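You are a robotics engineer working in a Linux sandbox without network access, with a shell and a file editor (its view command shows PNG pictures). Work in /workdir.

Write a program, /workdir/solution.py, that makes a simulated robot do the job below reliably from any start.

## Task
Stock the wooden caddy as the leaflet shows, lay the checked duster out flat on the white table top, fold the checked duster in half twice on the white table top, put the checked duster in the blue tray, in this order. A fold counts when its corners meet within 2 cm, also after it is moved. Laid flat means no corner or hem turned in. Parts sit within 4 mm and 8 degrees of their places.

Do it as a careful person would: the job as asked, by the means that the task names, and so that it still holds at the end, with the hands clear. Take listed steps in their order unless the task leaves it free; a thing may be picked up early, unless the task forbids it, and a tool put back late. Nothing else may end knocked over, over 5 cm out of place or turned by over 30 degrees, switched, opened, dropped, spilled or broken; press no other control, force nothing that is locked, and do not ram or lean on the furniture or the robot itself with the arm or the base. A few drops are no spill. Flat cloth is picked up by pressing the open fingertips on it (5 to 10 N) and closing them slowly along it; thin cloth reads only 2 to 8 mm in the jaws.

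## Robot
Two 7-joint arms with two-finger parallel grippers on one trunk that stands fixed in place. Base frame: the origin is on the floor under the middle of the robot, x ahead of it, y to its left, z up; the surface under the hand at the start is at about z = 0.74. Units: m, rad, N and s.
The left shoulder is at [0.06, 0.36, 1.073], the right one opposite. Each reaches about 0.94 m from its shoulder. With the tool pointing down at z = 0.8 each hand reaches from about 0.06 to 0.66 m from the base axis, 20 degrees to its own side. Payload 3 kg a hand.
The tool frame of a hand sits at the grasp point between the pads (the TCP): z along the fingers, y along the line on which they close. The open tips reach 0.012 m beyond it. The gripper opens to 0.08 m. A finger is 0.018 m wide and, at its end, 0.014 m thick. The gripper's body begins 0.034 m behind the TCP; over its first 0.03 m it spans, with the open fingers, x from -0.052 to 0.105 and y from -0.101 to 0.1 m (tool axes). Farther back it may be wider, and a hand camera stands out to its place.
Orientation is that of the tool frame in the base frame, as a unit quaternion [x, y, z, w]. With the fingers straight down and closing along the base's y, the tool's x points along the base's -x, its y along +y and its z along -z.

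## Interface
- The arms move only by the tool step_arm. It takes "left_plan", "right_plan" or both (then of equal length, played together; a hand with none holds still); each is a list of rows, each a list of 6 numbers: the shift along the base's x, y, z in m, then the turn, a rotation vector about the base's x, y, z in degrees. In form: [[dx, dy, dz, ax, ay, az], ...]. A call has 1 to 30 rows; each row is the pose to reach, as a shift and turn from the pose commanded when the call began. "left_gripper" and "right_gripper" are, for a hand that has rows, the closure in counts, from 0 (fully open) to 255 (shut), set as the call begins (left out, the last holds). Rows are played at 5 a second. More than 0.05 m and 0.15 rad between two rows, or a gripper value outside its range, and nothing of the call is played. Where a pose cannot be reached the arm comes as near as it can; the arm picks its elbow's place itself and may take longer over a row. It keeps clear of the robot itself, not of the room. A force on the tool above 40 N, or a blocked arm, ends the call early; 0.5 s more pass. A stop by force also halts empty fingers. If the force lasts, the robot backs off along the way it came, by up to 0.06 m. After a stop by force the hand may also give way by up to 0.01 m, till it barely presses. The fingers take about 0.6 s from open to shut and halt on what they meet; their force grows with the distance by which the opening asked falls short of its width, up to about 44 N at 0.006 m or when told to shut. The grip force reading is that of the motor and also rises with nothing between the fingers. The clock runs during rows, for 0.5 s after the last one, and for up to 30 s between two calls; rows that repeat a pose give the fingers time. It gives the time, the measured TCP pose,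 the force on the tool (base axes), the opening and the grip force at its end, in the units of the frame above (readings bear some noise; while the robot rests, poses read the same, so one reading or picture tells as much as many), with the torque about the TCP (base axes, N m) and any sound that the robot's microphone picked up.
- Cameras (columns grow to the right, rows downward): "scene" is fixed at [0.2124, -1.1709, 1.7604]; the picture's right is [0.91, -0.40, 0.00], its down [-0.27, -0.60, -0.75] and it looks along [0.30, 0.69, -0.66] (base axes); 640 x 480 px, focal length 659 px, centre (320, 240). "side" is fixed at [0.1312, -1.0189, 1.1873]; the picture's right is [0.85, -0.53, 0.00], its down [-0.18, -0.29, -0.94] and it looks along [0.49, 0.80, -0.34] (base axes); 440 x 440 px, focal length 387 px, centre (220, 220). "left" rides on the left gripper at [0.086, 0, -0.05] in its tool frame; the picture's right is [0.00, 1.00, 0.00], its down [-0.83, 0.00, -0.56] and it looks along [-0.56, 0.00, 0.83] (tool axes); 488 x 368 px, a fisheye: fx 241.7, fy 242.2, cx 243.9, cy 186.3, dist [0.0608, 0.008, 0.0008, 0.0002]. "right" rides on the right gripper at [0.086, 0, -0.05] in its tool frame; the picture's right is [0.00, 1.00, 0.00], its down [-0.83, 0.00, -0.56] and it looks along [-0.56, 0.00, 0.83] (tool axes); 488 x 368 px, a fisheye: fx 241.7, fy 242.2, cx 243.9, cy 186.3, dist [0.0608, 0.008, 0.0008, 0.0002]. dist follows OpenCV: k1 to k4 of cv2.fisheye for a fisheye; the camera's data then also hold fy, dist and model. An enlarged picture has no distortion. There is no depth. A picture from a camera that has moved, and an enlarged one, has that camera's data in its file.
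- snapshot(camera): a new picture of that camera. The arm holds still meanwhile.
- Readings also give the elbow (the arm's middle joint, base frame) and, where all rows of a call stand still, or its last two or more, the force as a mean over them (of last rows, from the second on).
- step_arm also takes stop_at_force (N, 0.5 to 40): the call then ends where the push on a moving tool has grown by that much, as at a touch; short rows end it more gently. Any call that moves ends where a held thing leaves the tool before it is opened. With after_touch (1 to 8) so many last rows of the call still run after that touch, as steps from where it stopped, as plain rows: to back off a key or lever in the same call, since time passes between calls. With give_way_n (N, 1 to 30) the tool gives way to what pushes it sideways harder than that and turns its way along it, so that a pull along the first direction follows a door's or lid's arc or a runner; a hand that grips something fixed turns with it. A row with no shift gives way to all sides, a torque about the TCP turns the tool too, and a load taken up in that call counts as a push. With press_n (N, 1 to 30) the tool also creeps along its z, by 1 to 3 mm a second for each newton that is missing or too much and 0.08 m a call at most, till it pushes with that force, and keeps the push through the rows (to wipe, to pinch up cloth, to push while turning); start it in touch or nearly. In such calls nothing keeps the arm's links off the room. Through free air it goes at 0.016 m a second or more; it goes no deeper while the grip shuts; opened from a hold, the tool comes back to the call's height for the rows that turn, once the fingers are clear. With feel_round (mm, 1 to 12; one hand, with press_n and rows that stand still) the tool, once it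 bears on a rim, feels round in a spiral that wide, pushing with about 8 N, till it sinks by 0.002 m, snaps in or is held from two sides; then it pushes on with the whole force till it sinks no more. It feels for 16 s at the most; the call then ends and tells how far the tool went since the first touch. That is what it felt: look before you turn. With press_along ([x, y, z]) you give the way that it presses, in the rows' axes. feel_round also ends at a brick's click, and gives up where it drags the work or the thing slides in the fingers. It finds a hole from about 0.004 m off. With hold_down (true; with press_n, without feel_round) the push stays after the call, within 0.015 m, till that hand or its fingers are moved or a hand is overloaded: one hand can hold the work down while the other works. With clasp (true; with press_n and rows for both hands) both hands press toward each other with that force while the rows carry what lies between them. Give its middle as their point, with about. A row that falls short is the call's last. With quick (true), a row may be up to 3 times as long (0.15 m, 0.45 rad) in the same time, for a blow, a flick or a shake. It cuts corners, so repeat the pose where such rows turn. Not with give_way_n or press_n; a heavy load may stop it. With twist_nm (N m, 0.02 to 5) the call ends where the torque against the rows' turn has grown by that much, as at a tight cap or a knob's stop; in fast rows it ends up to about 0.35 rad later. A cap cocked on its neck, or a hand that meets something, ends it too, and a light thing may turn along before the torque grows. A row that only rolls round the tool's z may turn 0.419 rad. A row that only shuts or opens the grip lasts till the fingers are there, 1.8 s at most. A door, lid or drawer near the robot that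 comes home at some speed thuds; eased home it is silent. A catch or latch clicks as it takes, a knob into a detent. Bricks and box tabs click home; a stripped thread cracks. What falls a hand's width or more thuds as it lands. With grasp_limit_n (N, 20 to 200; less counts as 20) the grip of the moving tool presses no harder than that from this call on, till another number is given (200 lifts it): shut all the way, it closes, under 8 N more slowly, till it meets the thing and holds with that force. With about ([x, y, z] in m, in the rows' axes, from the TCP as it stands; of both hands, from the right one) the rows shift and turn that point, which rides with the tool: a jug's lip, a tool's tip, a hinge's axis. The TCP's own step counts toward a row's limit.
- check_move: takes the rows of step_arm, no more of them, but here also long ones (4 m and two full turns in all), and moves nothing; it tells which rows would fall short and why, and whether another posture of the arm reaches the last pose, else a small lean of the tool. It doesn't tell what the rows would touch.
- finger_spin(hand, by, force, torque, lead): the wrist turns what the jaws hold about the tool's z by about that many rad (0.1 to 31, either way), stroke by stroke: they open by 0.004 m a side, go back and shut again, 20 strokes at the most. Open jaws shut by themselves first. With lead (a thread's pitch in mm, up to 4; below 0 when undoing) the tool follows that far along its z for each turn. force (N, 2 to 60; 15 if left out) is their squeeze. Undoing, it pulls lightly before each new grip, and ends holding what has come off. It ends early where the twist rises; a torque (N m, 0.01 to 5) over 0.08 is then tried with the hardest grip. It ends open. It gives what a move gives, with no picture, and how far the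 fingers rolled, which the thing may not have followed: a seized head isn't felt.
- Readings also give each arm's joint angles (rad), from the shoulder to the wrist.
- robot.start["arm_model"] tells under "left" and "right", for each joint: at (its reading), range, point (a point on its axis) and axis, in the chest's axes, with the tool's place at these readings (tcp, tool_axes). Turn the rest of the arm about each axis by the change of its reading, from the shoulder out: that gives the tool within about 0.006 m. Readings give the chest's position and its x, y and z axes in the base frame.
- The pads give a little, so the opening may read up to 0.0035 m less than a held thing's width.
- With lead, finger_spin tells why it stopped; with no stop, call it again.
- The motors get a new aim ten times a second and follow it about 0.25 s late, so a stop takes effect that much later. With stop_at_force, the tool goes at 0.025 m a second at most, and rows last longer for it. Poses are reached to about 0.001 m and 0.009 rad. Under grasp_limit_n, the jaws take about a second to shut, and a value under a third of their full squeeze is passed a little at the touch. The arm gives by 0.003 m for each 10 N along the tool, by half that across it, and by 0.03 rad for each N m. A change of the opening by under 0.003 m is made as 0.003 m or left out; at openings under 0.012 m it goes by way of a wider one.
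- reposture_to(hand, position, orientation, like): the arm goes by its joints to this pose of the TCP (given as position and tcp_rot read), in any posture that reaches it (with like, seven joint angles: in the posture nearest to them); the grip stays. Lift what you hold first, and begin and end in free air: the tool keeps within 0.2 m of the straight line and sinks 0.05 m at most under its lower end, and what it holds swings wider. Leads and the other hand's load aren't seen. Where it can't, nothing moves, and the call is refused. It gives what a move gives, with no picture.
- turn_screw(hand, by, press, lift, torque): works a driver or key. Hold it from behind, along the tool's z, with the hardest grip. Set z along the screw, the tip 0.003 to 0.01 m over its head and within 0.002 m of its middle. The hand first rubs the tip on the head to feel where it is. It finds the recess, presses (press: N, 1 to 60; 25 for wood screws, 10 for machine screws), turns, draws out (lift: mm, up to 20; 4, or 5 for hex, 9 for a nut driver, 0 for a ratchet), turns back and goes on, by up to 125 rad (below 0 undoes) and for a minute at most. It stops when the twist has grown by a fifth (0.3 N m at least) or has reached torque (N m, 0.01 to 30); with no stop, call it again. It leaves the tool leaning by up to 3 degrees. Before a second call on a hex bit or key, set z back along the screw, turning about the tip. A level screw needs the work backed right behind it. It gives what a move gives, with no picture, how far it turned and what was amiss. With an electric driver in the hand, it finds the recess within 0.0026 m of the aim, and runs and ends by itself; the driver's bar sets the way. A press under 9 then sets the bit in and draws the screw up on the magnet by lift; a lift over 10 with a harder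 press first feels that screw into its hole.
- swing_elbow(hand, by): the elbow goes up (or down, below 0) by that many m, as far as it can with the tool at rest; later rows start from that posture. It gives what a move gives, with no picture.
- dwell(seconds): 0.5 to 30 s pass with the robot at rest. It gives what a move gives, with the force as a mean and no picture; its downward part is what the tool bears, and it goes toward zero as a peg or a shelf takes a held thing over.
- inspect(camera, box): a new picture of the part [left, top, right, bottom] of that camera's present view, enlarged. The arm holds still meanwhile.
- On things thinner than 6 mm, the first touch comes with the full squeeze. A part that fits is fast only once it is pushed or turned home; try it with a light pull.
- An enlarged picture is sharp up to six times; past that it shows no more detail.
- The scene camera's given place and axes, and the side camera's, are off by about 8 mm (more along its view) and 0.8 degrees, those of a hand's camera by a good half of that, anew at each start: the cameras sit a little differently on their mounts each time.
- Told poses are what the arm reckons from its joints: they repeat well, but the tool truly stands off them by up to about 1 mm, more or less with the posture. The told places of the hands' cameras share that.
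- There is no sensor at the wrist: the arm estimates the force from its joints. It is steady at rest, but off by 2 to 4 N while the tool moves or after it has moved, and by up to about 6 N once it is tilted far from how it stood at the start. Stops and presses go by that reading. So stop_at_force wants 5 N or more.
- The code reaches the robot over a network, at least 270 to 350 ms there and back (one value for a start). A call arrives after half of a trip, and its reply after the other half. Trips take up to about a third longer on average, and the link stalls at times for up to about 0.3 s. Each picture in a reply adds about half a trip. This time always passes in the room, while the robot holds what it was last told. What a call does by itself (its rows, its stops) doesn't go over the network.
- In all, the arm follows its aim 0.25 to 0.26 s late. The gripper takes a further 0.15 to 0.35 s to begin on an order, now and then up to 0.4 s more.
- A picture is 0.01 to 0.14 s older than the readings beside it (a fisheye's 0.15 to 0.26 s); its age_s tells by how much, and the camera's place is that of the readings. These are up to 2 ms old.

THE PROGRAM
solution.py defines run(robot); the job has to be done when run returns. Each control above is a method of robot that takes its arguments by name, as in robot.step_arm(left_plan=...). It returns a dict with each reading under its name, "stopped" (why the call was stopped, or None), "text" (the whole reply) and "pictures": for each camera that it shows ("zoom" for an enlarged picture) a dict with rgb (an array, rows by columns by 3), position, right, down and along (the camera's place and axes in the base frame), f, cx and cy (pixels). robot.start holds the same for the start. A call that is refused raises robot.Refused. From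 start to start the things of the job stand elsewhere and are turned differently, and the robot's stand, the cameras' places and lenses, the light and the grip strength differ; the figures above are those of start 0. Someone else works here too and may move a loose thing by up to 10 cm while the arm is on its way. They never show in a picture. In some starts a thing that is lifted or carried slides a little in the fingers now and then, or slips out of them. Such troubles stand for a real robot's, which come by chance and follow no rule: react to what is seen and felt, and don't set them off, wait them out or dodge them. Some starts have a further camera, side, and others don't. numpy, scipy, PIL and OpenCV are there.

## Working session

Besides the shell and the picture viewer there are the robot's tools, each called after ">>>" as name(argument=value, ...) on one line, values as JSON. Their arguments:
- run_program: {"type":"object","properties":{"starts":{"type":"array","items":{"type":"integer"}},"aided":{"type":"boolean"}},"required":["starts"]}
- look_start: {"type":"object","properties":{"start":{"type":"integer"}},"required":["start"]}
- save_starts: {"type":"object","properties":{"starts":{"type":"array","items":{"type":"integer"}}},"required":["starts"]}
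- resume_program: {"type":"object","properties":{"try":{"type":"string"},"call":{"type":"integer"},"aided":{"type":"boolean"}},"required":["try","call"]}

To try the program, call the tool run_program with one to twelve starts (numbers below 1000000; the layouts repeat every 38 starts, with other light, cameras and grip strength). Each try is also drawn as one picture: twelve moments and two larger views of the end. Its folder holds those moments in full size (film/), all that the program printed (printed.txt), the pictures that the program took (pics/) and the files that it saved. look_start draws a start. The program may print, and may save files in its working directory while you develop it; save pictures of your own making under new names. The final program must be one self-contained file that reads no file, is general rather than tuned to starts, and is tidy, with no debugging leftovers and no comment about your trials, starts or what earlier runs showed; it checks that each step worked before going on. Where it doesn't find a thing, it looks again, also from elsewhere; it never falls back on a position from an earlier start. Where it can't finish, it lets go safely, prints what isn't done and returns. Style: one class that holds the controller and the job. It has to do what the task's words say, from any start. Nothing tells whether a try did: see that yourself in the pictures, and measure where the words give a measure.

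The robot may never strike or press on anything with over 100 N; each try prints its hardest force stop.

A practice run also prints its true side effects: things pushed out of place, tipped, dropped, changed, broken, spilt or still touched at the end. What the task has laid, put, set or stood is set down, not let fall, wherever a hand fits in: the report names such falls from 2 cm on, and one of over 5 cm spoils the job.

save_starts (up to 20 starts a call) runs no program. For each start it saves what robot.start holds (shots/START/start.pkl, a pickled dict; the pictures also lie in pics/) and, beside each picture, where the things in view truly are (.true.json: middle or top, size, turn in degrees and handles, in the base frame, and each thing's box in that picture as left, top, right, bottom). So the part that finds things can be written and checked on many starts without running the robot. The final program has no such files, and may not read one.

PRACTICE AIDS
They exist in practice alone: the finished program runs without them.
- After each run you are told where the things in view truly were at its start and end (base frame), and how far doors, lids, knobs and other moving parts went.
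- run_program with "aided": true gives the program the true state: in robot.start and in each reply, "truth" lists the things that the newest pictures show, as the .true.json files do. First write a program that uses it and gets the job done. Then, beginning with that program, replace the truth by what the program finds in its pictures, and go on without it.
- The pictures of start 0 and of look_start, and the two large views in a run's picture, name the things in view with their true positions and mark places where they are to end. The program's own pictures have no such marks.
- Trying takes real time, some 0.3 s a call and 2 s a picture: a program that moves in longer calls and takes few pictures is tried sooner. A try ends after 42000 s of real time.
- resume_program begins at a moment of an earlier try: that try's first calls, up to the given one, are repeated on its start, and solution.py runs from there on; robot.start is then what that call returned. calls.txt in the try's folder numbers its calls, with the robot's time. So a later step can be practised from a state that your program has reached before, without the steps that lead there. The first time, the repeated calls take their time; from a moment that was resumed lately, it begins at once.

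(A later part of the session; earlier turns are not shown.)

```bash
cd /workdir && ls && wc -l src/*.py && diff -r src src_125; cat src/k_run.py
```

```text
dev
pics
runs
shots
solution.py
solution_122.py
solution_125.py
src
src_060
src_074
src_078
src_080
src_087
src_091
src_094
src_100
src_101
src_107
src_112
src_115
src_118
src_120
src_121
src_122
src_124
src_125
start0
tools
view
   104 src/a_head.py
   617 src/b_geometry.py
   378 src/c_control.py
   254 src/d_see.py
   261 src/e_parts.py
   343 src/f_stock.py
    64 src/g_look.py
   227 src/h_cloth.py
   138 src/i_flat.py
   344 src/j_fold.py
    68 src/k_run.py
     5 src/z_main.py
  2803 total
diff -r src/b_geometry.py src_125/b_geometry.py
354,357c354
<     """Ways to take cloth with two hands, so that it hangs more open: by a hem, the longer the better, or by tips.
< 
<     A sheet that lies too narrow may hide a strip under a side, so it does not count as open when taken there.
<     """
---
>     """Ways to take cloth with two hands, so that it hangs more open: by a hem, the longer the better, or by tips."""
378,380c375
<             across = unit(leftward(points[0] - points[-1]))
<             hides = np.ptp(outline @ across) < 0.295 and abs(across @ heading(table[2])) < 0.75
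<             holds.append(Hold(merit, np.array(spots), hang, opened and run > 0.295 and not hides))
---
>             holds.append(Hold(merit, np.array(spots), hang, opened and run > 0.295))

    # ------------------------------------------------------------ the job

    def stock_caddy(self):
        """Seat all the parts, in the leaflet's order."""
        self.get_bearings()
        for step in STOCK:
            try:
                self.stock_part(step)
            except RuntimeError as trouble:
                raise RuntimeError(f"the {step.colour} {step.shape.name}: {trouble}") from trouble
        self.steps_done = 1

    def put_duster_away(self):
        """Draw the tray aside, lay the duster flat, fold it twice and stow it. After a mishap all is done anew."""
        for slack in 0.001 * np.arange(6):
            self.drag_tray(self.on_table([-0.15], [-0.54], [0.0])[0])
            self.lay_flat(anew=slack > 0.0015)
            self.reseat_pots()
            self.steps_done = 2
            print("STAGE flat")  # dev
            try:
                self.pat_down(DUSTER_HALF, dict.fromkeys(range(4), CORNER_PATS), TABLE_Z + 0.0025)
                self.fold(FIRST_FOLD)
                self.pat_down(FOLDED_HALF[::-1], {1: CREASE_PATS, 0: CORNER_PATS, 2: CREASE_PATS, 3: CORNER_PATS},
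                              TABLE_Z + 0.004)
                self.fold(SECOND_FOLD)
                self.pat_down(QUARTER_HALF, {0: CORNER_PATS}, TABLE_Z + 0.005)
                self.check_folds(self.table[2], TABLE_Z + 0.005, slack + 0.0015)
                self.stow()
                self.pat_down(QUARTER_HALF, {2: CORNER_PATS}, TABLE_Z + TRAY_FLOOR + 0.005)
                corners = self.check_folds(self.table[2] + np.pi, TABLE_Z + TRAY_FLOOR + 0.005, slack)
                if not within(self.tray, TRAY_HALF + 0.005, corners).all():
                    raise RuntimeError("it does not lie in the tray")
                print("STAGE stowed", spread(TC(self)) if self.truth else 0)  # dev
                self.steps_done = 4
                return
            except RuntimeError as trouble:
                print(f"Trouble with the duster: {trouble}")
                self.steps_done = 1
                self.put_down()
        raise RuntimeError("it would not stay folded")

    def tidy_duster(self):
        """Put the duster away in the tray, and draw that back to where it stood."""
        self.duster, self.heap = self.duster if self.heap else self.work_spot(), []
        self.see_tray()
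        home = self.tray
        self.home = home  # dev
        try:
            self.put_duster_away()
        finally:
            self.drag_tray(home)
        print("STAGE home", spread(TC(self)) if self.truth else 0)  # dev

    def work(self):
        """Do the job, or tell what is not done and let go safely. The hands end clear of the work."""
        try:
            self.stock_caddy()
            self.tidy_duster()
            if len(self.seated) < len(STOCK):
                print(f"Not done: {STEPS[0]} (a pot no longer sits in its place)")
        except (RuntimeError, InterruptedError) as trouble:
            print(f"Not done: {', '.join(STEPS[self.steps_done:])} ({trouble})")
            self.put_down()
        for hand in HANDS:
            with suppress(RuntimeError, InterruptedError):
                self.park(hand)
```

```bash
cd /workdir && cat src/j_fold.py
```

```text
    # ------------------------------------------------------------ folding

    @staticmethod
    def ridge_grip(left, right):
        """The hold and the grip of two hands that pinch up one ridge at two spots."""
        ahead = unit(leftward(right - left))
        return (np.array([*(left + right) / 2, bearing(ahead), PINCH_Z + 0.007]),
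                {hand: np.array([0.0, SIDE[hand] * length(left - right) / 2, np.pi / 2]) for hand in HANDS})

    def see_edge(self, outline):
        """Correct the table's place by where the last view of the duster shows its near edge."""
        widths = to_local(self.table, self.duster)[1] + np.arange(-0.3, 0.3, 0.005)
        points = at_height(grid([-TABLE_HALF[0]], widths), 0.0)
        points = points[length(to_base(self.table, points[:, :2])[:, None] - outline).min(1) > 0.015]
        strokes = np.stack([points, points + [0, 0.001, 0]], 1)
        start = upright(at_height(self.table, TABLE_Z), self.table[2])
        pose, share = fit_edges(self.duster_view, strokes, start, [0.01, 0, 0, 0, 0, 0.01], (9, 5, 3))
        print("  edge", to_local(self.table, pose[:2, 3])[0], bearing(pose[:2, 0]) - self.table[2], share)  # dev
        if share > 0.5:
            self.table = np.array([*pose[:2, 3], bearing(pose[:2, 0])])

    def see_sheet(self, half, facing=0.0, slack=0.015):
        """The duster's corners, anticlockwise from the far left one as one faces a yaw.

        It must be a neat sheet of these half sides, give or take slack.
        """
        for aside in (0.0, 0.4, -0.4):
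            outline = self.see_duster(aside)
            self.see_edge(outline)
            corners = corners_of(outline, half)
            excess = length(corners - np.roll(corners, -1, 0)) - np.tile(2 * half, 2)
            print("  excess", excess * 1000)  # dev
            if np.abs(excess - 0.003).max() < slack:
                return np.roll(corners, 2 * ((corners[0] - corners[1]) @ heading(facing) < 0), 0)
        raise RuntimeError("its corners are not where they belong")

    def plan_shove(self, start, goal, half):
        """Plan to press on a sheet and slide it from one place to another, on a bow that keeps it off other things.

        One hand turns the folded duster; a larger sheet takes both.
        """
        turn, (along, across) = wrap(goal[2] - start[2]), np.maximum(half - 0.05, 0.085)
        shares = np.linspace(0, 1, 2 + int(abs(turn) / 0.2))[:, None]
        bows = grid([0.0, -0.06, -0.12], [0.0, -0.06, 0.06, -0.12, 0.12, -0.2], [0.0])[:, None]
        ways = (start + shares * [*(goal - start)[:2], turn]
                + to_base([0, 0, self.table[2]], bows + [half[1], 0, 0]) * np.sqrt(shares - shares ** 2))
        room = self.free_room(to_base(ways[:, 1:, None], along_sides(rectangle(half))), 1).min((1, 2))
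        pairs = [[(back * along, side * across, np.pi / 2) for side in (1, -1)]
                 for back in (-1, -0.6, -0.3, 0, 0.3) if abs(turn) < 0.4]
        pairs += [[(share * along, 0, 0), (-other * along, 0, 0)] for share, other in grid([1, 0.6], [1, 0.6])]
        grips = [dict(zip(HANDS, np.array(pair[::way]))) for pair in pairs for way in (1, -1)]
        if half.max() < DUSTER_HALF[1]:
            grips = [{hand: np.array([0, 0, yaw])} for yaw in (0.0, 0.7, -0.7) for hand in HANDS]
        options = []
        costs = length(bows[:, 0]) - 8 * room.clip(None, 0.03)
        for (rank, grip), (places, cost) in itertools.product(enumerate(grips), zip(ways, costs)):
            tracks = tracks_of(grip, np.c_[places, np.full(len(places), PINCH_Z + 0.009)])
            reaches = np.array([length(track[:, :2] - self.shoulder(hand)) for hand, track in tracks.items()])
            strain = 4 * max(reaches.max() - 0.79, 0) + 12 * max(STEADY_REACH - reaches[:, 0].min(), 0)
            if len(grip) == 1 or (tracks["left"] - tracks["right"])[:, 1].mean() > 0:
                options.append((0.1 * rank + cost + strain, tracks))
        plans = (self.plan_pinches(tracks, FULL_OPEN, pressed=range(len(shares)))
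                 for _, tracks in sorted(options, key=lambda option: option[0]))
        return next(filter(None, plans), None)

    def pat_down(self, half, pats, top):
        """Pat a sheet flat to the height top with the shut fingers. pats gives the spots for each corner."""
        corners = self.see_sheet(half, self.table[2], 0.02)
        for k, insets in pats.items():
            spots = corners[k] + insets @ unit(corners[[k ^ 1, 3 - k]] - corners[k])
            tracks = [np.array([[*spot, self.table[2] + turn, top + 0.032] for spot in spots])
                      for turn in np.arange(4) * np.pi / 4]
            with suppress(RuntimeError):
                plan = self.cheapest(self.plan_pinches({hand: track}, 0.0, pressed=())
                                     for hand in HANDS for track in tracks)
                (hand, way), = plan.items()
                self.come_down(plan, 0.0)
                path = [shifted(pose, down * (top - tip_height(pose, 0.014)))
                        for pose in way["path"][1:-1] for down in (0.5, 1, 1, 0.2)]
                self.move({hand: path}, 0.005, exact=False, stop_at_force=8)
                print("  pat", k, self.readings["stopped"])  # dev
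                self.withdraw(plan)
                self.set_jaws(plan, FULL_OPEN)

    def hook_places(self, corners):
        """The places on the table's edge at which the two hands take the near side of a sheet."""
        widths = to_local(self.table, corners[1:3])[:, 1] + [-HOOK_INSET, HOOK_INSET]
        return self.on_table([-TABLE_HALF[0]], widths, [0.0])

    def plan_hook(self, corners, stroke, tracks, draw=0.0):
        """Plan to hook up the near side of a sheet with a stroke, draw it out and follow tracks."""
        choices, shutting = {hand: [] for hand in HANDS}, np.linspace(*stroke[-2:], 5)
        for hand, place in zip(HANDS, self.hook_places(corners)):
            for yaw, lean in grid([-np.pi / 2, np.pi / 2], np.arange(-3, 4) * 0.2):
                slant = HOOK_TILT * heading(place[2]) + lean * heading(place[2] + yaw)
                hook = [tool_pose(at_height(to_base(place, [depth, 0.0]), TABLE_Z + up), place[2] + yaw, slant)
                        for depth, up in (*stroke[:-2], *shutting, shutting[-1] - [draw, 0])]
                carry = [self.reaching(hand, row[[0, 1, 3]], row[2] + yaw, lean) for row in tracks[hand]]
                choices[hand].append((2 * abs(lean) + 4 * lean ** 2, hook + carry))
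        return self.plan(choices, FULL_OPEN, 0.0, swings=(0.0, -0.5, 0.5, -1.0, 1.0, -1.4, 1.4))

    def plan_fold(self, corners, stagger=(0.0, 0.0)):
        """Plan to hook up a sheet's near hem at the table's edge and lay it over on the far one, off by stagger.

        First the hands draw the sheet taut and, if its far hem is hard to reach, a way off the table.
        """
        along, aside = (to_local(self.table, corners[::3]) - to_local(self.table, corners[1:3])).mean(0)
        excess = length(corners[::3] - [self.shoulder(hand) for hand in HANDS]).max() - FOLD_REACH
        draws = np.r_[max(excess, 0.02) + np.array([0.0, 0.04, 0.08, 1.0]), 0.02, 0.01, 0.0]
        for draw in dict.fromkeys(np.minimum(draws, 0.35 * along)):
            tracks = {}
            for hand, place, far in zip(HANDS, self.hook_places(corners), corners[::3]):
                way = np.array([to_local(place, far)[0] - HOOK_DEPTH, aside]) + stagger
                arc = ((0, 0.04, 0.035), (0.5, 0.0, 0.5 * way[0] + 0.003), (0.75, 0.0, 0.25 * way[0] + 0.02),
                       (1, -0.02, 0.04), (1, 0.0, 0.01), (1, 0.035, 0.011), (1, 0.035, HOVER))
                tracks[hand] = np.array([[*to_base(place, share * way + [more - draw, 0.0]), place[2], PINCH_Z + up]
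                                         for share, more, up in arc])
            plan = self.plan_hook(corners, FOLD_HOOK, tracks, draw)
            if plan:
                self.draw = draw  # dev
                return plan
        return None

    def has_leeway(self, planner, corners, *more):
        """Whether a planner also finds a way when a sheet comes to lie a little to either side of these corners."""
        return all(planner(corners + aside * leftward(heading(self.table[2])), *more) for aside in (0.008, -0.008))

    def fold_spot(self, half):
        """A place at which the hands can fold a sheet of these half sides, its near hem just over the edge."""
        middle, spots = max(to_local(self.table, self.work_spot(clear=0.36))[1], -0.15), {}
        for place in self.on_table([half[0] - OVERHANG - TABLE_HALF[0]], middle + SIDESTEPS, [0.0]):
            corners = to_base(place, rectangle(half))
            plan = self.free_room(along_sides(corners), 1).min() > 0.02 and self.plan_fold(corners)
            if plan:
                spots[self.cost_of(plan) + (0 if self.has_leeway(self.plan_fold, corners) else 2)] = place
                if min(spots) < 1.6:
                    break
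        if not spots:
            raise RuntimeError("there is no place at which the hands can fold it")
        return spots[min(spots)]

    def line_up(self, half, goal, turn=0.0):
        """Slide a sheet of these half sides till its near hem lies just over the table's edge. Gives its corners.

        turn tells about how far it has to be turned for that.
        """
        facing = goal[2] - turn
        for attempt in range(9):
            corners = self.see_sheet(half, facing)
            misses = to_local(goal, corners[1:3])[:, 0] + half[0]
            print("  overhangs", (OVERHANG - misses) * 1000)  # dev
            if np.abs(misses).max() < 0.002 + 0.0003 * attempt and length(corners.mean(0) - goal[:2]) < 0.015:
                return corners
            facing = bearing(leftward(corners[2] - corners[1]))
            start = to_base([*corners[1:3].mean(0), facing], [half[0], 0.0, facing])
            way = np.r_[(goal - start)[:2], wrap(goal[2] - start[2])]
            plans = (self.plan_shove(start, start + share * way, half) for share in (1.0, 0.5, 0.25))
            facing += self.slide(self.cheapest(itertools.islice(filter(None, plans), 1)), FULL_OPEN)
            self.duster = goal[:2]
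        raise RuntimeError("it would not lie along the table's edge")

    def drift(self, corners, drawn):
        """The pose by which a sheet's far end has strayed, as the hands see it, from where it was drawn to."""
        place = np.array([*corners[::3].mean(0), self.table[2]])
        spots = at_height(grid(np.arange(-0.09, 0.035, 0.006), np.arange(-0.19, 0.19, 0.006)), TABLE_Z + 0.004)
        before = np.clip(redness(sample(self.duster_view, to_base(place, spots))), 0, 0.6)
        layers = [(view, np.where(self.on_fittings(view), np.float32("nan"), np.clip(redness(view["image"]), 0, 0.6)))
                  for view in map(self.look, HANDS)]

        def likeness(places, _):
            now = [sample(view, to_base(places[:, None], spots), layer) for view, layer in layers]
            return np.nansum((np.array(now) - 0.2) * (before - np.nanmean(before)), 0)

        place[:2] += drawn
        offsets = np.linspace(-0.04, 0.04, 11)
        nearby = place + grid(offsets, offsets, np.linspace(-0.15, 0.15, 7))
        found, _ = best_place(likeness, nearby, 0.008, 0.0005, 0.16)
        marks = _  # dev
        print("  drift", to_local(place, found) * 1000, round(found[2] - place[2], 3), marks.mean() / np.nanvar(before))  # dev
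        return upright(at_height(found, 0.0), found[2]) @ np.linalg.inv(upright(at_height(place, 0.0), place[2]))

    def aim_fold(self, corners, plan, heed):
        """At the top of a fold, correct the rest of its plan by where the sheet's far end now lies.

        A side that has come closer than it was drawn has that much more cloth in the jaws, so its hand stops short.
        """
        drawn, ahead = np.diff(plan["left"]["path"], axis=0)[SHUT, :2, 3], heading(self.table[2])
        drift, fars = self.drift(corners, drawn), at_height(corners[::3] + drawn, 0.0)
        extras = (self.hook_places(corners)[:, :2] - corners[1:3] + (fars - transform(drift, fars))[:, :2]) @ ahead
        print("  drift extras", extras * 1000 - 7.5)  # dev
        for way, extra in zip(plan.values(), heed * np.clip(extras - 0.011, 0.0, 0.03)):
            path = list(drift @ way["path"])
            landing = [shifted(pose, 0.0, -extra * ahead) for pose in path[APEX + 1:-2]]
            way["path"] = [*path[:APEX], shifted(path[APEX], -extra), *landing, *path[-2:]]

    def take_hem(self, half, goal, planner, thickness):
        """Line a sheet up at a goal, lift its near hem with the outer fingers and shut the jaws on that thickness.

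        planner gives the plan for the sheet's corners. Returns both.
        """
        for attempt, farther in enumerate((0.0, 0.002, 0.004, 0.002)):
            corners = self.line_up(half, to_base(goal, [-farther, 0.0, goal[2]]), 0.7)
            plan = self.cheapest([planner(corners)])
            self.take_up(plan)
            self.note_fold("start", plan)  # dev
            self.follow(plan, 0, 2, 0.015, opening=FULL_OPEN)
            self.follow(plan, 2, HOOKED + 1, 0.004)
            for k, opening in enumerate(np.linspace(FULL_OPEN, 0.0, 5)[1:], HOOKED + 1):
                self.follow(plan, k, k + 1, 0.003, opening=opening, grasp_limit_n=200)
            self.nudge(dict.fromkeys(plan, (*0.008 * heading(goal[2]), 0.012)), 0.005, settle=1)
            self.note_fold("shut", plan)  # dev
            spare = min(map(self.opening, HANDS)) - thickness
            taken = spare > 0 if thickness < FOURFOLD else spare > -0.00017 * attempt and self.lifts_all(corners, plan)
            if taken:
                return corners, plan
            print("Trouble hook missed")  # dev
            self.follow(plan, SHUT, SHUT + 1, 0.005)
            self.set_jaws(plan, 0.03)
            self.nudge(dict.fromkeys(plan, -0.035 * heading(self.table[2])), exact=False)
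            self.withdraw(plan)
        raise RuntimeError("its hem could not be taken")

    def lifts_all(self, corners, plan):
        """Raise a hem a little, as planned, and see that no layer stays on the table. Else it is lowered again."""
        self.follow(plan, RAISED, RAISED + 2, 0.012)
        patch = grid(np.arange(0.002, 0.024, 0.003), np.arange(-0.021, 0.022, 0.003))
        spots = at_height(to_base(self.hook_places(corners)[:, None], patch), TABLE_Z + 0.002)
        red = np.array([reddish(sample(self.look(hand), spots)) for hand in HANDS])
        print("X left", np.nansum(red, 2).round(2).tolist(), np.isfinite(red).mean(2).round(2).tolist())  # dev
        if np.nansum(red - 0.25, (0, 2)).max() <= 0:
            return True
        self.follow(plan, RAISED, RAISED + 1, 0.008)
        return False

    def leave_hem(self, plan):
        """Open the jaws and draw the lower fingers out from under a hem, as the end of a plan has it."""
        self.note_fold("over", plan)  # dev
        self.set_jaws(plan, 0.03)
        self.follow(plan, -2, -1, 0.01, exact=False)
        self.withdraw(plan)

    def fold(self, fold):
        """Fold the duster in half across its length."""
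        half, thickness, stagger, heed = fold
        goal = self.fold_spot(half)
        corners, plan = self.take_hem(half, goal, lambda seen: self.plan_fold(seen, stagger), thickness)
        self.folded = True
        self.follow(plan, DRAWN, DRAWN + 1, 0.01)
        self.note_fold("drawn", plan)  # dev
        self.follow(plan, RAISED, APEX + 1, 0.012)
        self.aim_fold(corners, plan, heed)
        self.note_fold("apex", plan)  # dev
        self.follow(plan, APEX, -2, 0.012, exact=False)
        self.duster = np.mean([self.aim[hand][:2, 3] for hand in HANDS], 0) - 0.4 * half[0] * heading(goal[2])
        self.leave_hem(plan)

    def check_folds(self, facing, top, slack):
        """The corners of the twice folded duster, whose four own corners lie at the far left as one faces a yaw.

        Where those meet, its outline is no larger than a quarter, and the top layer's corner lies close to its tip.
        """
        corners = self.see_sheet(QUARTER_HALF, facing, 0.0095 + slack)
        tip = [*corners[0], bearing(corners[1] - corners[0])]
        likeness = corner_likeness(self.duster_view, tip, top, 0.0135 + slack)
        print("  weave", likeness, likeness)  # dev
        if likeness < 0.88 - 10 * slack:
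            raise RuntimeError("its corners do not meet")
        return corners

    # ------------------------------------------------------------ the tray

    def plan_drag(self, goal):
        """Plan to take the tray by one of its walls and draw it to a place."""
        start, self.tray = self.tray, None
        rows = np.array([[*place, TABLE_Z + TRAY_HEIGHT - 0.008]
                         for place in (start, (*goal[:2], start[2] + wrap(2 * (goal[2] - start[2])) / 2))])
        plans = [self.plan_pinches(tracks_of({hand: np.array([*heading(way) * (TRAY_HALF - 0.002), way + np.pi / 2])},
                                             rows), 0.04, pressed=())
                 for hand in HANDS for way in np.arange(0, 4, 1 + within(start, TRAY_HALF, self.duster)) * np.pi / 2]
        self.tray = start
        return self.cheapest(plans)

    def see_tray(self):
        """Find the tray anew, from close by or, failing that, over the whole table."""
        view = self.look_at(self.tray, 0.36, slant=0.15)
        if not (view is not None and self.find_tray([view]) or self.find_tray(self.survey())):
            raise RuntimeError("the tray was not found")

    def drag_tray(self, goal):
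        """Draw the tray over the table to a place, and see that it stands there."""
        for _ in range(4):
            if length(self.tray[:2] - goal[:2]) < 0.015 and abs(wrap(2 * (self.tray[2] - goal[2]))) < 0.2:
                return
            plan = self.plan_drag(goal)
            if self.take_hold(plan, 0.04):
                self.follow(plan, 2, 3, 0.02)
                self.tray = goal
            self.let_go(plan, 0.04)
            self.see_tray()
        raise RuntimeError("the tray would not go to its place")

    def plan_stow(self, corners, tray):
        """Plan to hook up the folded duster by its hems, carry it hanging and trail it out in a tray."""
        places, yaw = self.hook_places(corners), self.table[2]
        start, end = places.mean(0), [*tray[:2], yaw + wrap(2 * (tray[2] - yaw)) / 2]
        rows = [[*to_base(place, [ahead, 0.0, place[2]]), PINCH_Z + up] for place, ahead, up in (
            (start, 0.03, 0.04), (start, 0.058, 0.06), (start, 0.09, 0.12), (start, 0.11, 0.19), (end, 0.11, 0.19),
            (end, 0.11, 0.155), (end, 0.005, 0.048), (end, -0.045, 0.015), (end, -0.08, 0.016), (end, -0.08, HOVER))]
        grip = {hand: np.r_[to_local(start, place), 0.0] for hand, place in zip(HANDS, places)}
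        now, self.tray = self.tray, tray
        plan = self.plan_hook(corners, STOW_HOOK, tracks_of(grip, np.array(rows)))
        self.tray = now
        return plan

    def stow_spots(self):
        """Places side by side for the folded duster and the tray, at which the hands can put the one in the other."""
        middle, tight = to_local(self.table, self.work_spot(0.12, 0.28))[1], []
        for along in middle + SIDESTEPS:
            place = self.on_table([QUARTER_HALF[0] - STOW_OVERHANG - TABLE_HALF[0]], [along], [0.0])[0]
            corners = to_base(place, rectangle(QUARTER_HALF))
            room = min(side_gap(thing, along_sides(corners)).min() for thing in self.caddy_obstacles(None))
            for tray in self.on_table([TRAY_HALF[0] + 0.01 - TABLE_HALF[0]], [along - 0.25], [0.0, -0.15]):
                if room > 0.02 and self.plan_stow(corners, tray):
                    if self.has_leeway(self.plan_stow, corners, tray):
                        return place, tray
                    tight.append((place, tray))
        if not tight:
            raise RuntimeError("the hands cannot reach into the tray")
        return tight[0]

    def stow(self):
        """Turn the folded duster's hems to the table's edge, draw the tray up beside it and put it in."""
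        goal, tray = self.stow_spots()
        self.line_up(QUARTER_HALF, goal, np.pi)
        self.drag_tray(tray)
        print("READY")  # dev
        _, plan = self.take_hem(QUARTER_HALF, goal, lambda seen: self.plan_stow(seen, self.tray), FOURFOLD)
        self.follow(plan, RAISED + 2, RAISED + 4, 0.012)
        self.note_fold("hang", plan)  # dev
        self.follow(plan, RAISED + 4, RAISED + 5, 0.02, settle=5)
        self.check_hold(plan)
        self.follow(plan, RAISED + 5, -2, 0.012)
        self.duster = self.tray[:2]
        self.leave_hem(plan)
```

```bash
cd /workdir && cat src/i_flat.py src/a_head.py; cat tools/final.sh; cat tools/spread.py
```

```text
    # ------------------------------------------------------------ laying the duster flat

    def trail(self, tips, span):
        """Lift the duster by one tip (or, at need, its middle), so that it untwists, and trail it out on the table."""
        places = [(to_base(tip[:3], [-0.04, 0.0, tip[2]]), 0.7 * rank) for rank, tip in enumerate(tips[:3])]
        grips = [(np.array([*place, PINCH_Z + 0.01]), {hand: np.zeros(3)}, {"on": cost})
                 for place, cost in (*places, ([*self.duster, np.pi / 2], 8.0)) for hand in HANDS]
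        _, plan, end = self.plan_lay(grips, LONGEST_HANG, 0.14, span, (LONGEST_HANG, 0.05, 0.02))
        print("  act tr")  # dev
        self.pinch(plan, span)
        self.follow(plan, 2, 6, 0.03, settle=6)
        self.follow(plan, 6, -1, 0.025)
        self.duster = to_base(end, [-0.2, 0.0])
        self.let_go(plan, TIP_SPAN)

    def plan_spread(self, hold, span):
        """Plan to lay the duster out from a hold. A whole hem is let go beyond the edge, where it cannot turn in."""
        grips = []
        for way, back in itertools.product((1, -1), (False, True)):
            place, grip = self.ridge_grip(*hold.spots[::way])
            if back:
                place[2], grip = wrap(place[2] + np.pi), {hand: -pinch for hand, pinch in grip.items()}
            grips.append((place, grip, {"out": 0.0, "in": 5.0, "on": 7.0} if hold.opened else {"in": 0.0, "on": 2.0}))
        width = max(length(hold.spots[0] - hold.spots[1]) + 2 * INSET, 2 * DUSTER_HALF[1])
        return self.plan_lay(grips, hold.hang, width, span, (0.08, 0.04, 0.012))

    def pull_taut(self, plan, station, end):
        """Draw the hands apart till the cloth between them is taut, and widen the rest of their plan to match."""
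        across = unit(self.aim["left"][:2, 3] - self.aim["right"][:2, 3])
        shifts = {}
        for hand in HANDS:
            arm = self.aim[hand][:2, 3] - self.shoulder(hand)
            shifts[hand] = 0.06 * SIDE[hand] * across
            shifts[hand] *= length(arm + shifts[hand]) < max(0.72, length(arm) + 0.005)
        if self.nudge(shifts, 0.005, stop_at_force=5):
            self.nudge({hand: -0.006 * SIDE[hand] * across for hand in HANDS})
        self.check_hold(HANDS)
        print("  taut %.3f" % length(self.aim["left"][:2, 3] - self.aim["right"][:2, 3]))  # dev
        balls, choices = self.gripper_balls(TIP_SPAN), []
        for shift in to_base([0.0, 0.0, end[2]], grid([0.0, 0.03], np.arange(-0.08, 0.09, 0.02))):
            paths = {hand: [shifted(pose, 0.0, (self.aim[hand] - way["path"][station])[:2, 3] + shift)
                            for pose in way["path"]] for hand, way in plan.items()}
            centres = np.array([transform(pose, balls[:, :3]) for path in paths.values() for pose in path[station:]])
            able = all(self.can_follow(hand, path[station + 1:-1]) for hand, path in paths.items())
            room = min((gap(self.obstacles(), centres) - balls[:, 3]).min(), 0.01)
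            choices.append((room + 0.015 * able - 0.01 * length(shift), paths))
        for hand, path in max(choices, key=lambda choice: choice[0])[1].items():
            plan[hand]["path"] = path

    def spread(self, hold, plan, end, span):
        """Lift the duster with both hands as planned, pull it taut between them and draw it out on the table."""
        print("  act %s%.1f" % ("W" if hold.opened else "H", hold.merit), end)  # dev
        self.pinch(plan, span)
        self.follow(plan, 2, 6, 0.03, settle=2)
        self.pull_taut(plan, 5, end)
        self.note_hang()  # dev
        self.follow(plan, 6, -3, 0.025)
        self.follow(plan, -3, -1, 0.01)
        self.duster = to_base(end, [-hold.hang / 2, 0.0])
        self.let_go(plan, TIP_SPAN)

    def plan_slide(self, outline):
        """If the duster hangs open over the table's edge, a plan to press on its far corners and slide it in."""
        depths, widths = (to_local(self.table, outline) + [TABLE_HALF[0], 0.0]).T
        across = widths[depths > 0.6 * depths.max()]
        if depths.min() > 0.006 or depths.max() < 0.13 or np.ptp(across) < 0.29:
            return None
        for back in (0.06, 0.04, 0.1, 0.14):
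            tracks, full = {}, 2 * DUSTER_HALF[int(np.ptp(across) > 0.36)]
            for hand, side in SIDE.items():
                along = (across.min() + across.max()) / 2 + side * max(np.ptp(across) / 2 - 0.05, 0.115)
                depth = depths[np.abs(widths - along) < 0.01].max()
                shift = np.clip(full + EDGE_GAP - depth, 0.02, 0.13)
                start = [depth - back - TABLE_HALF[0], along, self.table[2]]
                rows = np.array([[0.0, 0.0, 0.0], [shift, 0.003 * side, 0.0]]) + start
                tracks[hand] = np.c_[to_base(self.table, rows), [PINCH_Z + 0.008] * 2]
            inset = min(length(outline - track[0, :2]).min() for track in tracks.values())
            plan = inset > 0.025 and self.plan_pinches(tracks, SLIDE_SPAN, pressed=(0, 1))
            if plan and self.free_room(outline + shift * heading(self.table[2]), 1).min() > 0.005:
                return plan
        return None

    def open_up(self, outline, marks, held, stuck, misses, chance):
        """Lift the duster and lay it down more open. What hung free the last time is better than the spots held.

        If that left it stuck, it is best taken crosswise now. After misses the jaws open wider, a little aside.
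        chance tells how much of the choice is left to the dice.
        """
        def doubt(spots):
            alike = (unit(spots[0] - spots[-1]) @ unit(held[0] - held[-1])) ** 2 if held and stuck else 0.0
            again = sum(length(spots - spot).min() < 0.07 for spot in held)
            return again ** 2 + 6 * alike + chance * self.dice.random()

        best, most, span = None, 0.3, RETRY_SPANS[misses % len(RETRY_SPANS)]
        aside = self.dice.uniform(-0.006, 0.006, (2, 2)) * min(misses, 2)
        holds = [hold._replace(merit=hold.merit - 0.16 * (doubt(hold.spots) - chance / 2), spots=hold.spots + aside)
                 for hold in holds_of(self.duster_view, outline, marks, self.table) if not self.folded]
        print("  holds", *["%.2f%s" % (hold.merit, "W" * int(hold.opened)) for hold in holds])  # dev
        for hold in sorted(holds, key=lambda hold: -hold.merit):
            if hold.merit > most + 0.1:
                with suppress(RuntimeError):
                    cost, *how = self.plan_spread(hold, span)
                    if hold.merit - 0.08 * cost > most:
                        best, most = (hold, *how), hold.merit - 0.08 * cost
        if best is not None:
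            self.spread(*best, span)
        else:
            tips = sorted(tips_of(outline),
                          key=lambda tip: tip[3] + doubt(tip[None, :2]) - 10 * length(tip[:2] - self.duster))
            self.trail(tips, FULL_OPEN if self.folded else span)
        self.folded = False

    def lay_flat(self, anew):
        """Open the duster up till it lies flat; if anew, it is laid out at least once."""
        held, misses, slides, share = [], 0, 0, 0.0
        for attempt in range(40):
            outline = self.see_duster()
            marks, inward = hem_marks(self.duster_view, outline), slides < 3 and self.plan_slide(outline)
            slides = slides + 1 if inward else 0
            if attempt >= anew and not inward and lies_flat(outline, marks, 0.0005 * max(attempt - 8, 0)):
                print("  flat True")  # dev
                return
            try:
                if inward:
                    print("  act sl")  # dev
                    self.slide(inward, SLIDE_SPAN)
                    held = [spot + np.diff(inward["left"]["path"], axis=0)[1, :2, 3] for spot in held]
                else:
                    stuck, share = 0.7 < share_open(outline) < share + 0.03, share_open(outline)
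                    self.open_up(outline, marks, held, stuck, misses, 2 * misses + min(0.04 * attempt ** 2, 8))
                    held, misses = [pose[:2, 3] for pose in self.aim.values() if pose[2, 3] < CARRY_Z + HOVER], 0
            except RuntimeError as trouble:
                print(f"Trouble in laying the duster out: {trouble}")
                self.put_down()
                misses += 1
        raise RuntimeError("it would not lie flat")

"""Stock the caddy, lay the duster flat, fold it twice and put it in the tray.

Lengths are in metres and angles in radians, in the base frame unless said
otherwise. A pose is a 4 x 4 matrix; a place on the table is (x, y, yaw).
"""
import itertools
from collections import namedtuple
from contextlib import suppress

import cv2
import numpy as np
from scipy import ndimage
from scipy.optimize import least_squares
from scipy.spatial.transform import Rotation

STEPS = ("stocking the caddy", "laying the duster flat", "folding it twice", "putting it in the tray",
         "drawing the tray back")

HANDS = ("left", "right")
OTHER = {"left": "right", "right": "left"}
SIDE = {"left": 1.0, "right": -1.0}
FULL_OPEN = 0.08
CAMERA_SEAT = np.array([0.086, 0.0, -0.05])
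STAND_HALF = np.array([0.165, 0.51])
COLUMN_RADIUS = 0.1
NO_LOAD = np.empty((0, 4))
ELBOW_SWING = np.array([-0.8, 0.0, 1.0, 0.0, 0.0, 0.0, 0.0])

TABLE_Z = 0.74
TABLE_HALF = np.array([0.352, 0.685])
TRAY_HALF = np.array([0.145, 0.1175])
TRAY_HEIGHT = 0.035
TRAY_FLOOR = 0.004
LEAFLET_HALF_WIDTH = 0.21
LEAFLET_HEIGHT = 0.265
LEAFLET_SETBACK = 0.096
LEAFLET_DEPTH = 0.193

GLARE_GAIN = 0.69
HUES = {"red": 2, "amber": 32, "yellow": 49, "green": 141, "blue": 221}
BOARD_HALF = np.array([0.066, 0.126])
BOARD_Z = TABLE_Z + 0.018
PEG_RADIUS, PEG_Z, DISC_RADIUS = 0.005, TABLE_Z + 0.07, 0.026
HOLE_RADIUS, HOLE_Z, DOT_RADIUS, DOT_X = 0.0173, TABLE_Z + 0.006, 0.0063, -0.056
POST_RADIUS, POST_Z, POST_XY = 0.014, TABLE_Z + 0.08, (-0.031, -0.088)
CARRY_Z = POST_Z + 0.02
JAW_PLAY = 0.011
CADDY_LEEWAY = 0.04
SPINS = np.radians(np.arange(0, 360, 10))

DUSTER_HALF = np.array([0.207, 0.157])
FOLDED_HALF, QUARTER_HALF = DUSTER_HALF[::-1] / [1, 2], DUSTER_HALF[::-1] / 2
CHECK = 0.0356
HEM_STRIPE = 0.0055
HEAP_Z = TABLE_Z + 0.07
PINCH_Z = TABLE_Z + 0.014
THINNEST, DOUBLE, FOURFOLD = 0.0012, 0.00215, 0.0034
SLIDE_SPAN, TIP_SPAN, WIDE_SPAN = 0.02, 0.042, 0.07
RETRY_SPANS = (TIP_SPAN, WIDE_SPAN, 0.052, FULL_OPEN)
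INSET = 0.031
NARROWEST = 0.16
LONGEST_HANG = 0.5
DRAG = 0.06
EDGE_GAP = 0.035
PRESS_REACH, STEADY_REACH, FOLD_REACH = 0.36, 0.43, 0.77
HOVER = 0.08
# Where a corner of the duster, or the crease that ends there, is patted: how far in along each of its sides.
CORNER_PATS = np.linspace((0.025, 0.025), (0.004, 0.004), 3)
CREASE_PATS = np.linspace((0.008, 0.145), (0.008, 0.015), 6)
OVERHANG, STOW_OVERHANG = 0.0105, 0.0155
SIDESTEPS = 0.03 * np.array(sorted(range(-6, 7), key=abs))
HOOK_TILT, HOOK_INSET, HOOK_DEPTH = 0.25, 0.02, 0.016
# How far inside the table's edge and how high over it a hand goes, as its outer finger lifts a hem and, on the last
# leg, the jaws shut: on the very hem for a fold, and on enough cloth to catch all four layers for stowing it.
FOLD_HOOK = ((0.012, 0.07), (0.014, 0.016), (0.028, 0.0065), (0.035, 0.0115), (0.035, 0.025), (0.004, 0.0215))
STOW_HOOK = ((0.008, 0.073), (0.008, 0.011), (0.025, 0.009), (0.035, 0.014), (0.035, 0.028), (0.009, 0.021))
# The stations of a plan that begins with such a hook.
HOOKED, SHUT, DRAWN, RAISED, APEX = 4, 8, 9, 10, 11

# A round part: its radius, the radius of its bore, its height, its outer rims as (radius, height),
# how high over its foot it is gripped, and the height at which it enters its seat.
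Shape = namedtuple("Shape", "name radius bore height rims grip mouth")
SPOOL = Shape("spool", 0.022, 0.0058, 0.044, ((0.022, 0.0), (0.022, 0.044)), 0.033, PEG_Z)
POT = Shape("pot", 0.018, 0.0, 0.048, ((0.016, 0.002), (0.018, 0.039), (0.018, 0.048)), 0.041, BOARD_Z)
ROLL = Shape("tape roll", 0.027, 0.017, 0.019, ((0.027, 0.0), (0.027, 0.019)), 0.02, POST_Z)

# A part: where its foot is and which way its axis points. The leaflet's steps give that in the caddy's frame.
Part = namedtuple("Part", "colour shape spot axis", defaults=[(0.0, 0.0, 1.0)])
STOCK = (Part("green", SPOOL, (0.036, -0.093, BOARD_Z)), Part("yellow", SPOOL, (0.036, -0.031, BOARD_Z)),
         Part("red", SPOOL, (0.036, 0.031, BOARD_Z)), Part("white", SPOOL, (0.036, 0.093, BOARD_Z)),
         Part("yellow", POT, (-0.028, -0.019, HOLE_Z)), Part("red", POT, (-0.028, 0.037, HOLE_Z)),
         Part("blue", POT, (-0.028, 0.093, HOLE_Z)),
         *(Part("amber", ROLL, (*POST_XY, BOARD_Z + below * ROLL.height)) for below in range(3)))

# A fold: the half sides and least thickness of the sheet, how far off the far hem the near one is laid,
# and by what share of any extra cloth in the jaws the hands stop short.
Fold = namedtuple("Fold", "half thickness stagger heed")
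FIRST_FOLD = Fold(DUSTER_HALF, THINNEST, (0.0, -0.0035), 1.0)
SECOND_FOLD = Fold(FOLDED_HALF, DOUBLE, (-0.005, 0.0), 0.33)

# A way to take cloth: how much it promises, the two spots to pinch, how far it will hang, and whether nearly open.
Hold = namedtuple("Hold", "merit spots hang opened")


#!/bin/bash
cd /workdir; python3 - <<'PY'
import glob,re
s=''
for f in sorted(glob.glob('src/[a-z]_*.py')):
    t=''.join(l for l in open(f) if not l.rstrip().endswith('# dev')).strip('\n')
    s+=('' if not s else '\n' if t.startswith('    ') else '\n\n')+t+'\n'
open('solution.py','w').write(s)
PY
python3 -c "import solution"
import sys,re,itertools,numpy as np
for l in sys.stdin:
    l=l.strip()
    if not l: continue
    n,c=l.split(' ',1); c=np.array(eval(c))
    print(n, round(1000*max(np.linalg.norm(a-b) for a,b in itertools.combinations(c,2)),1))
```

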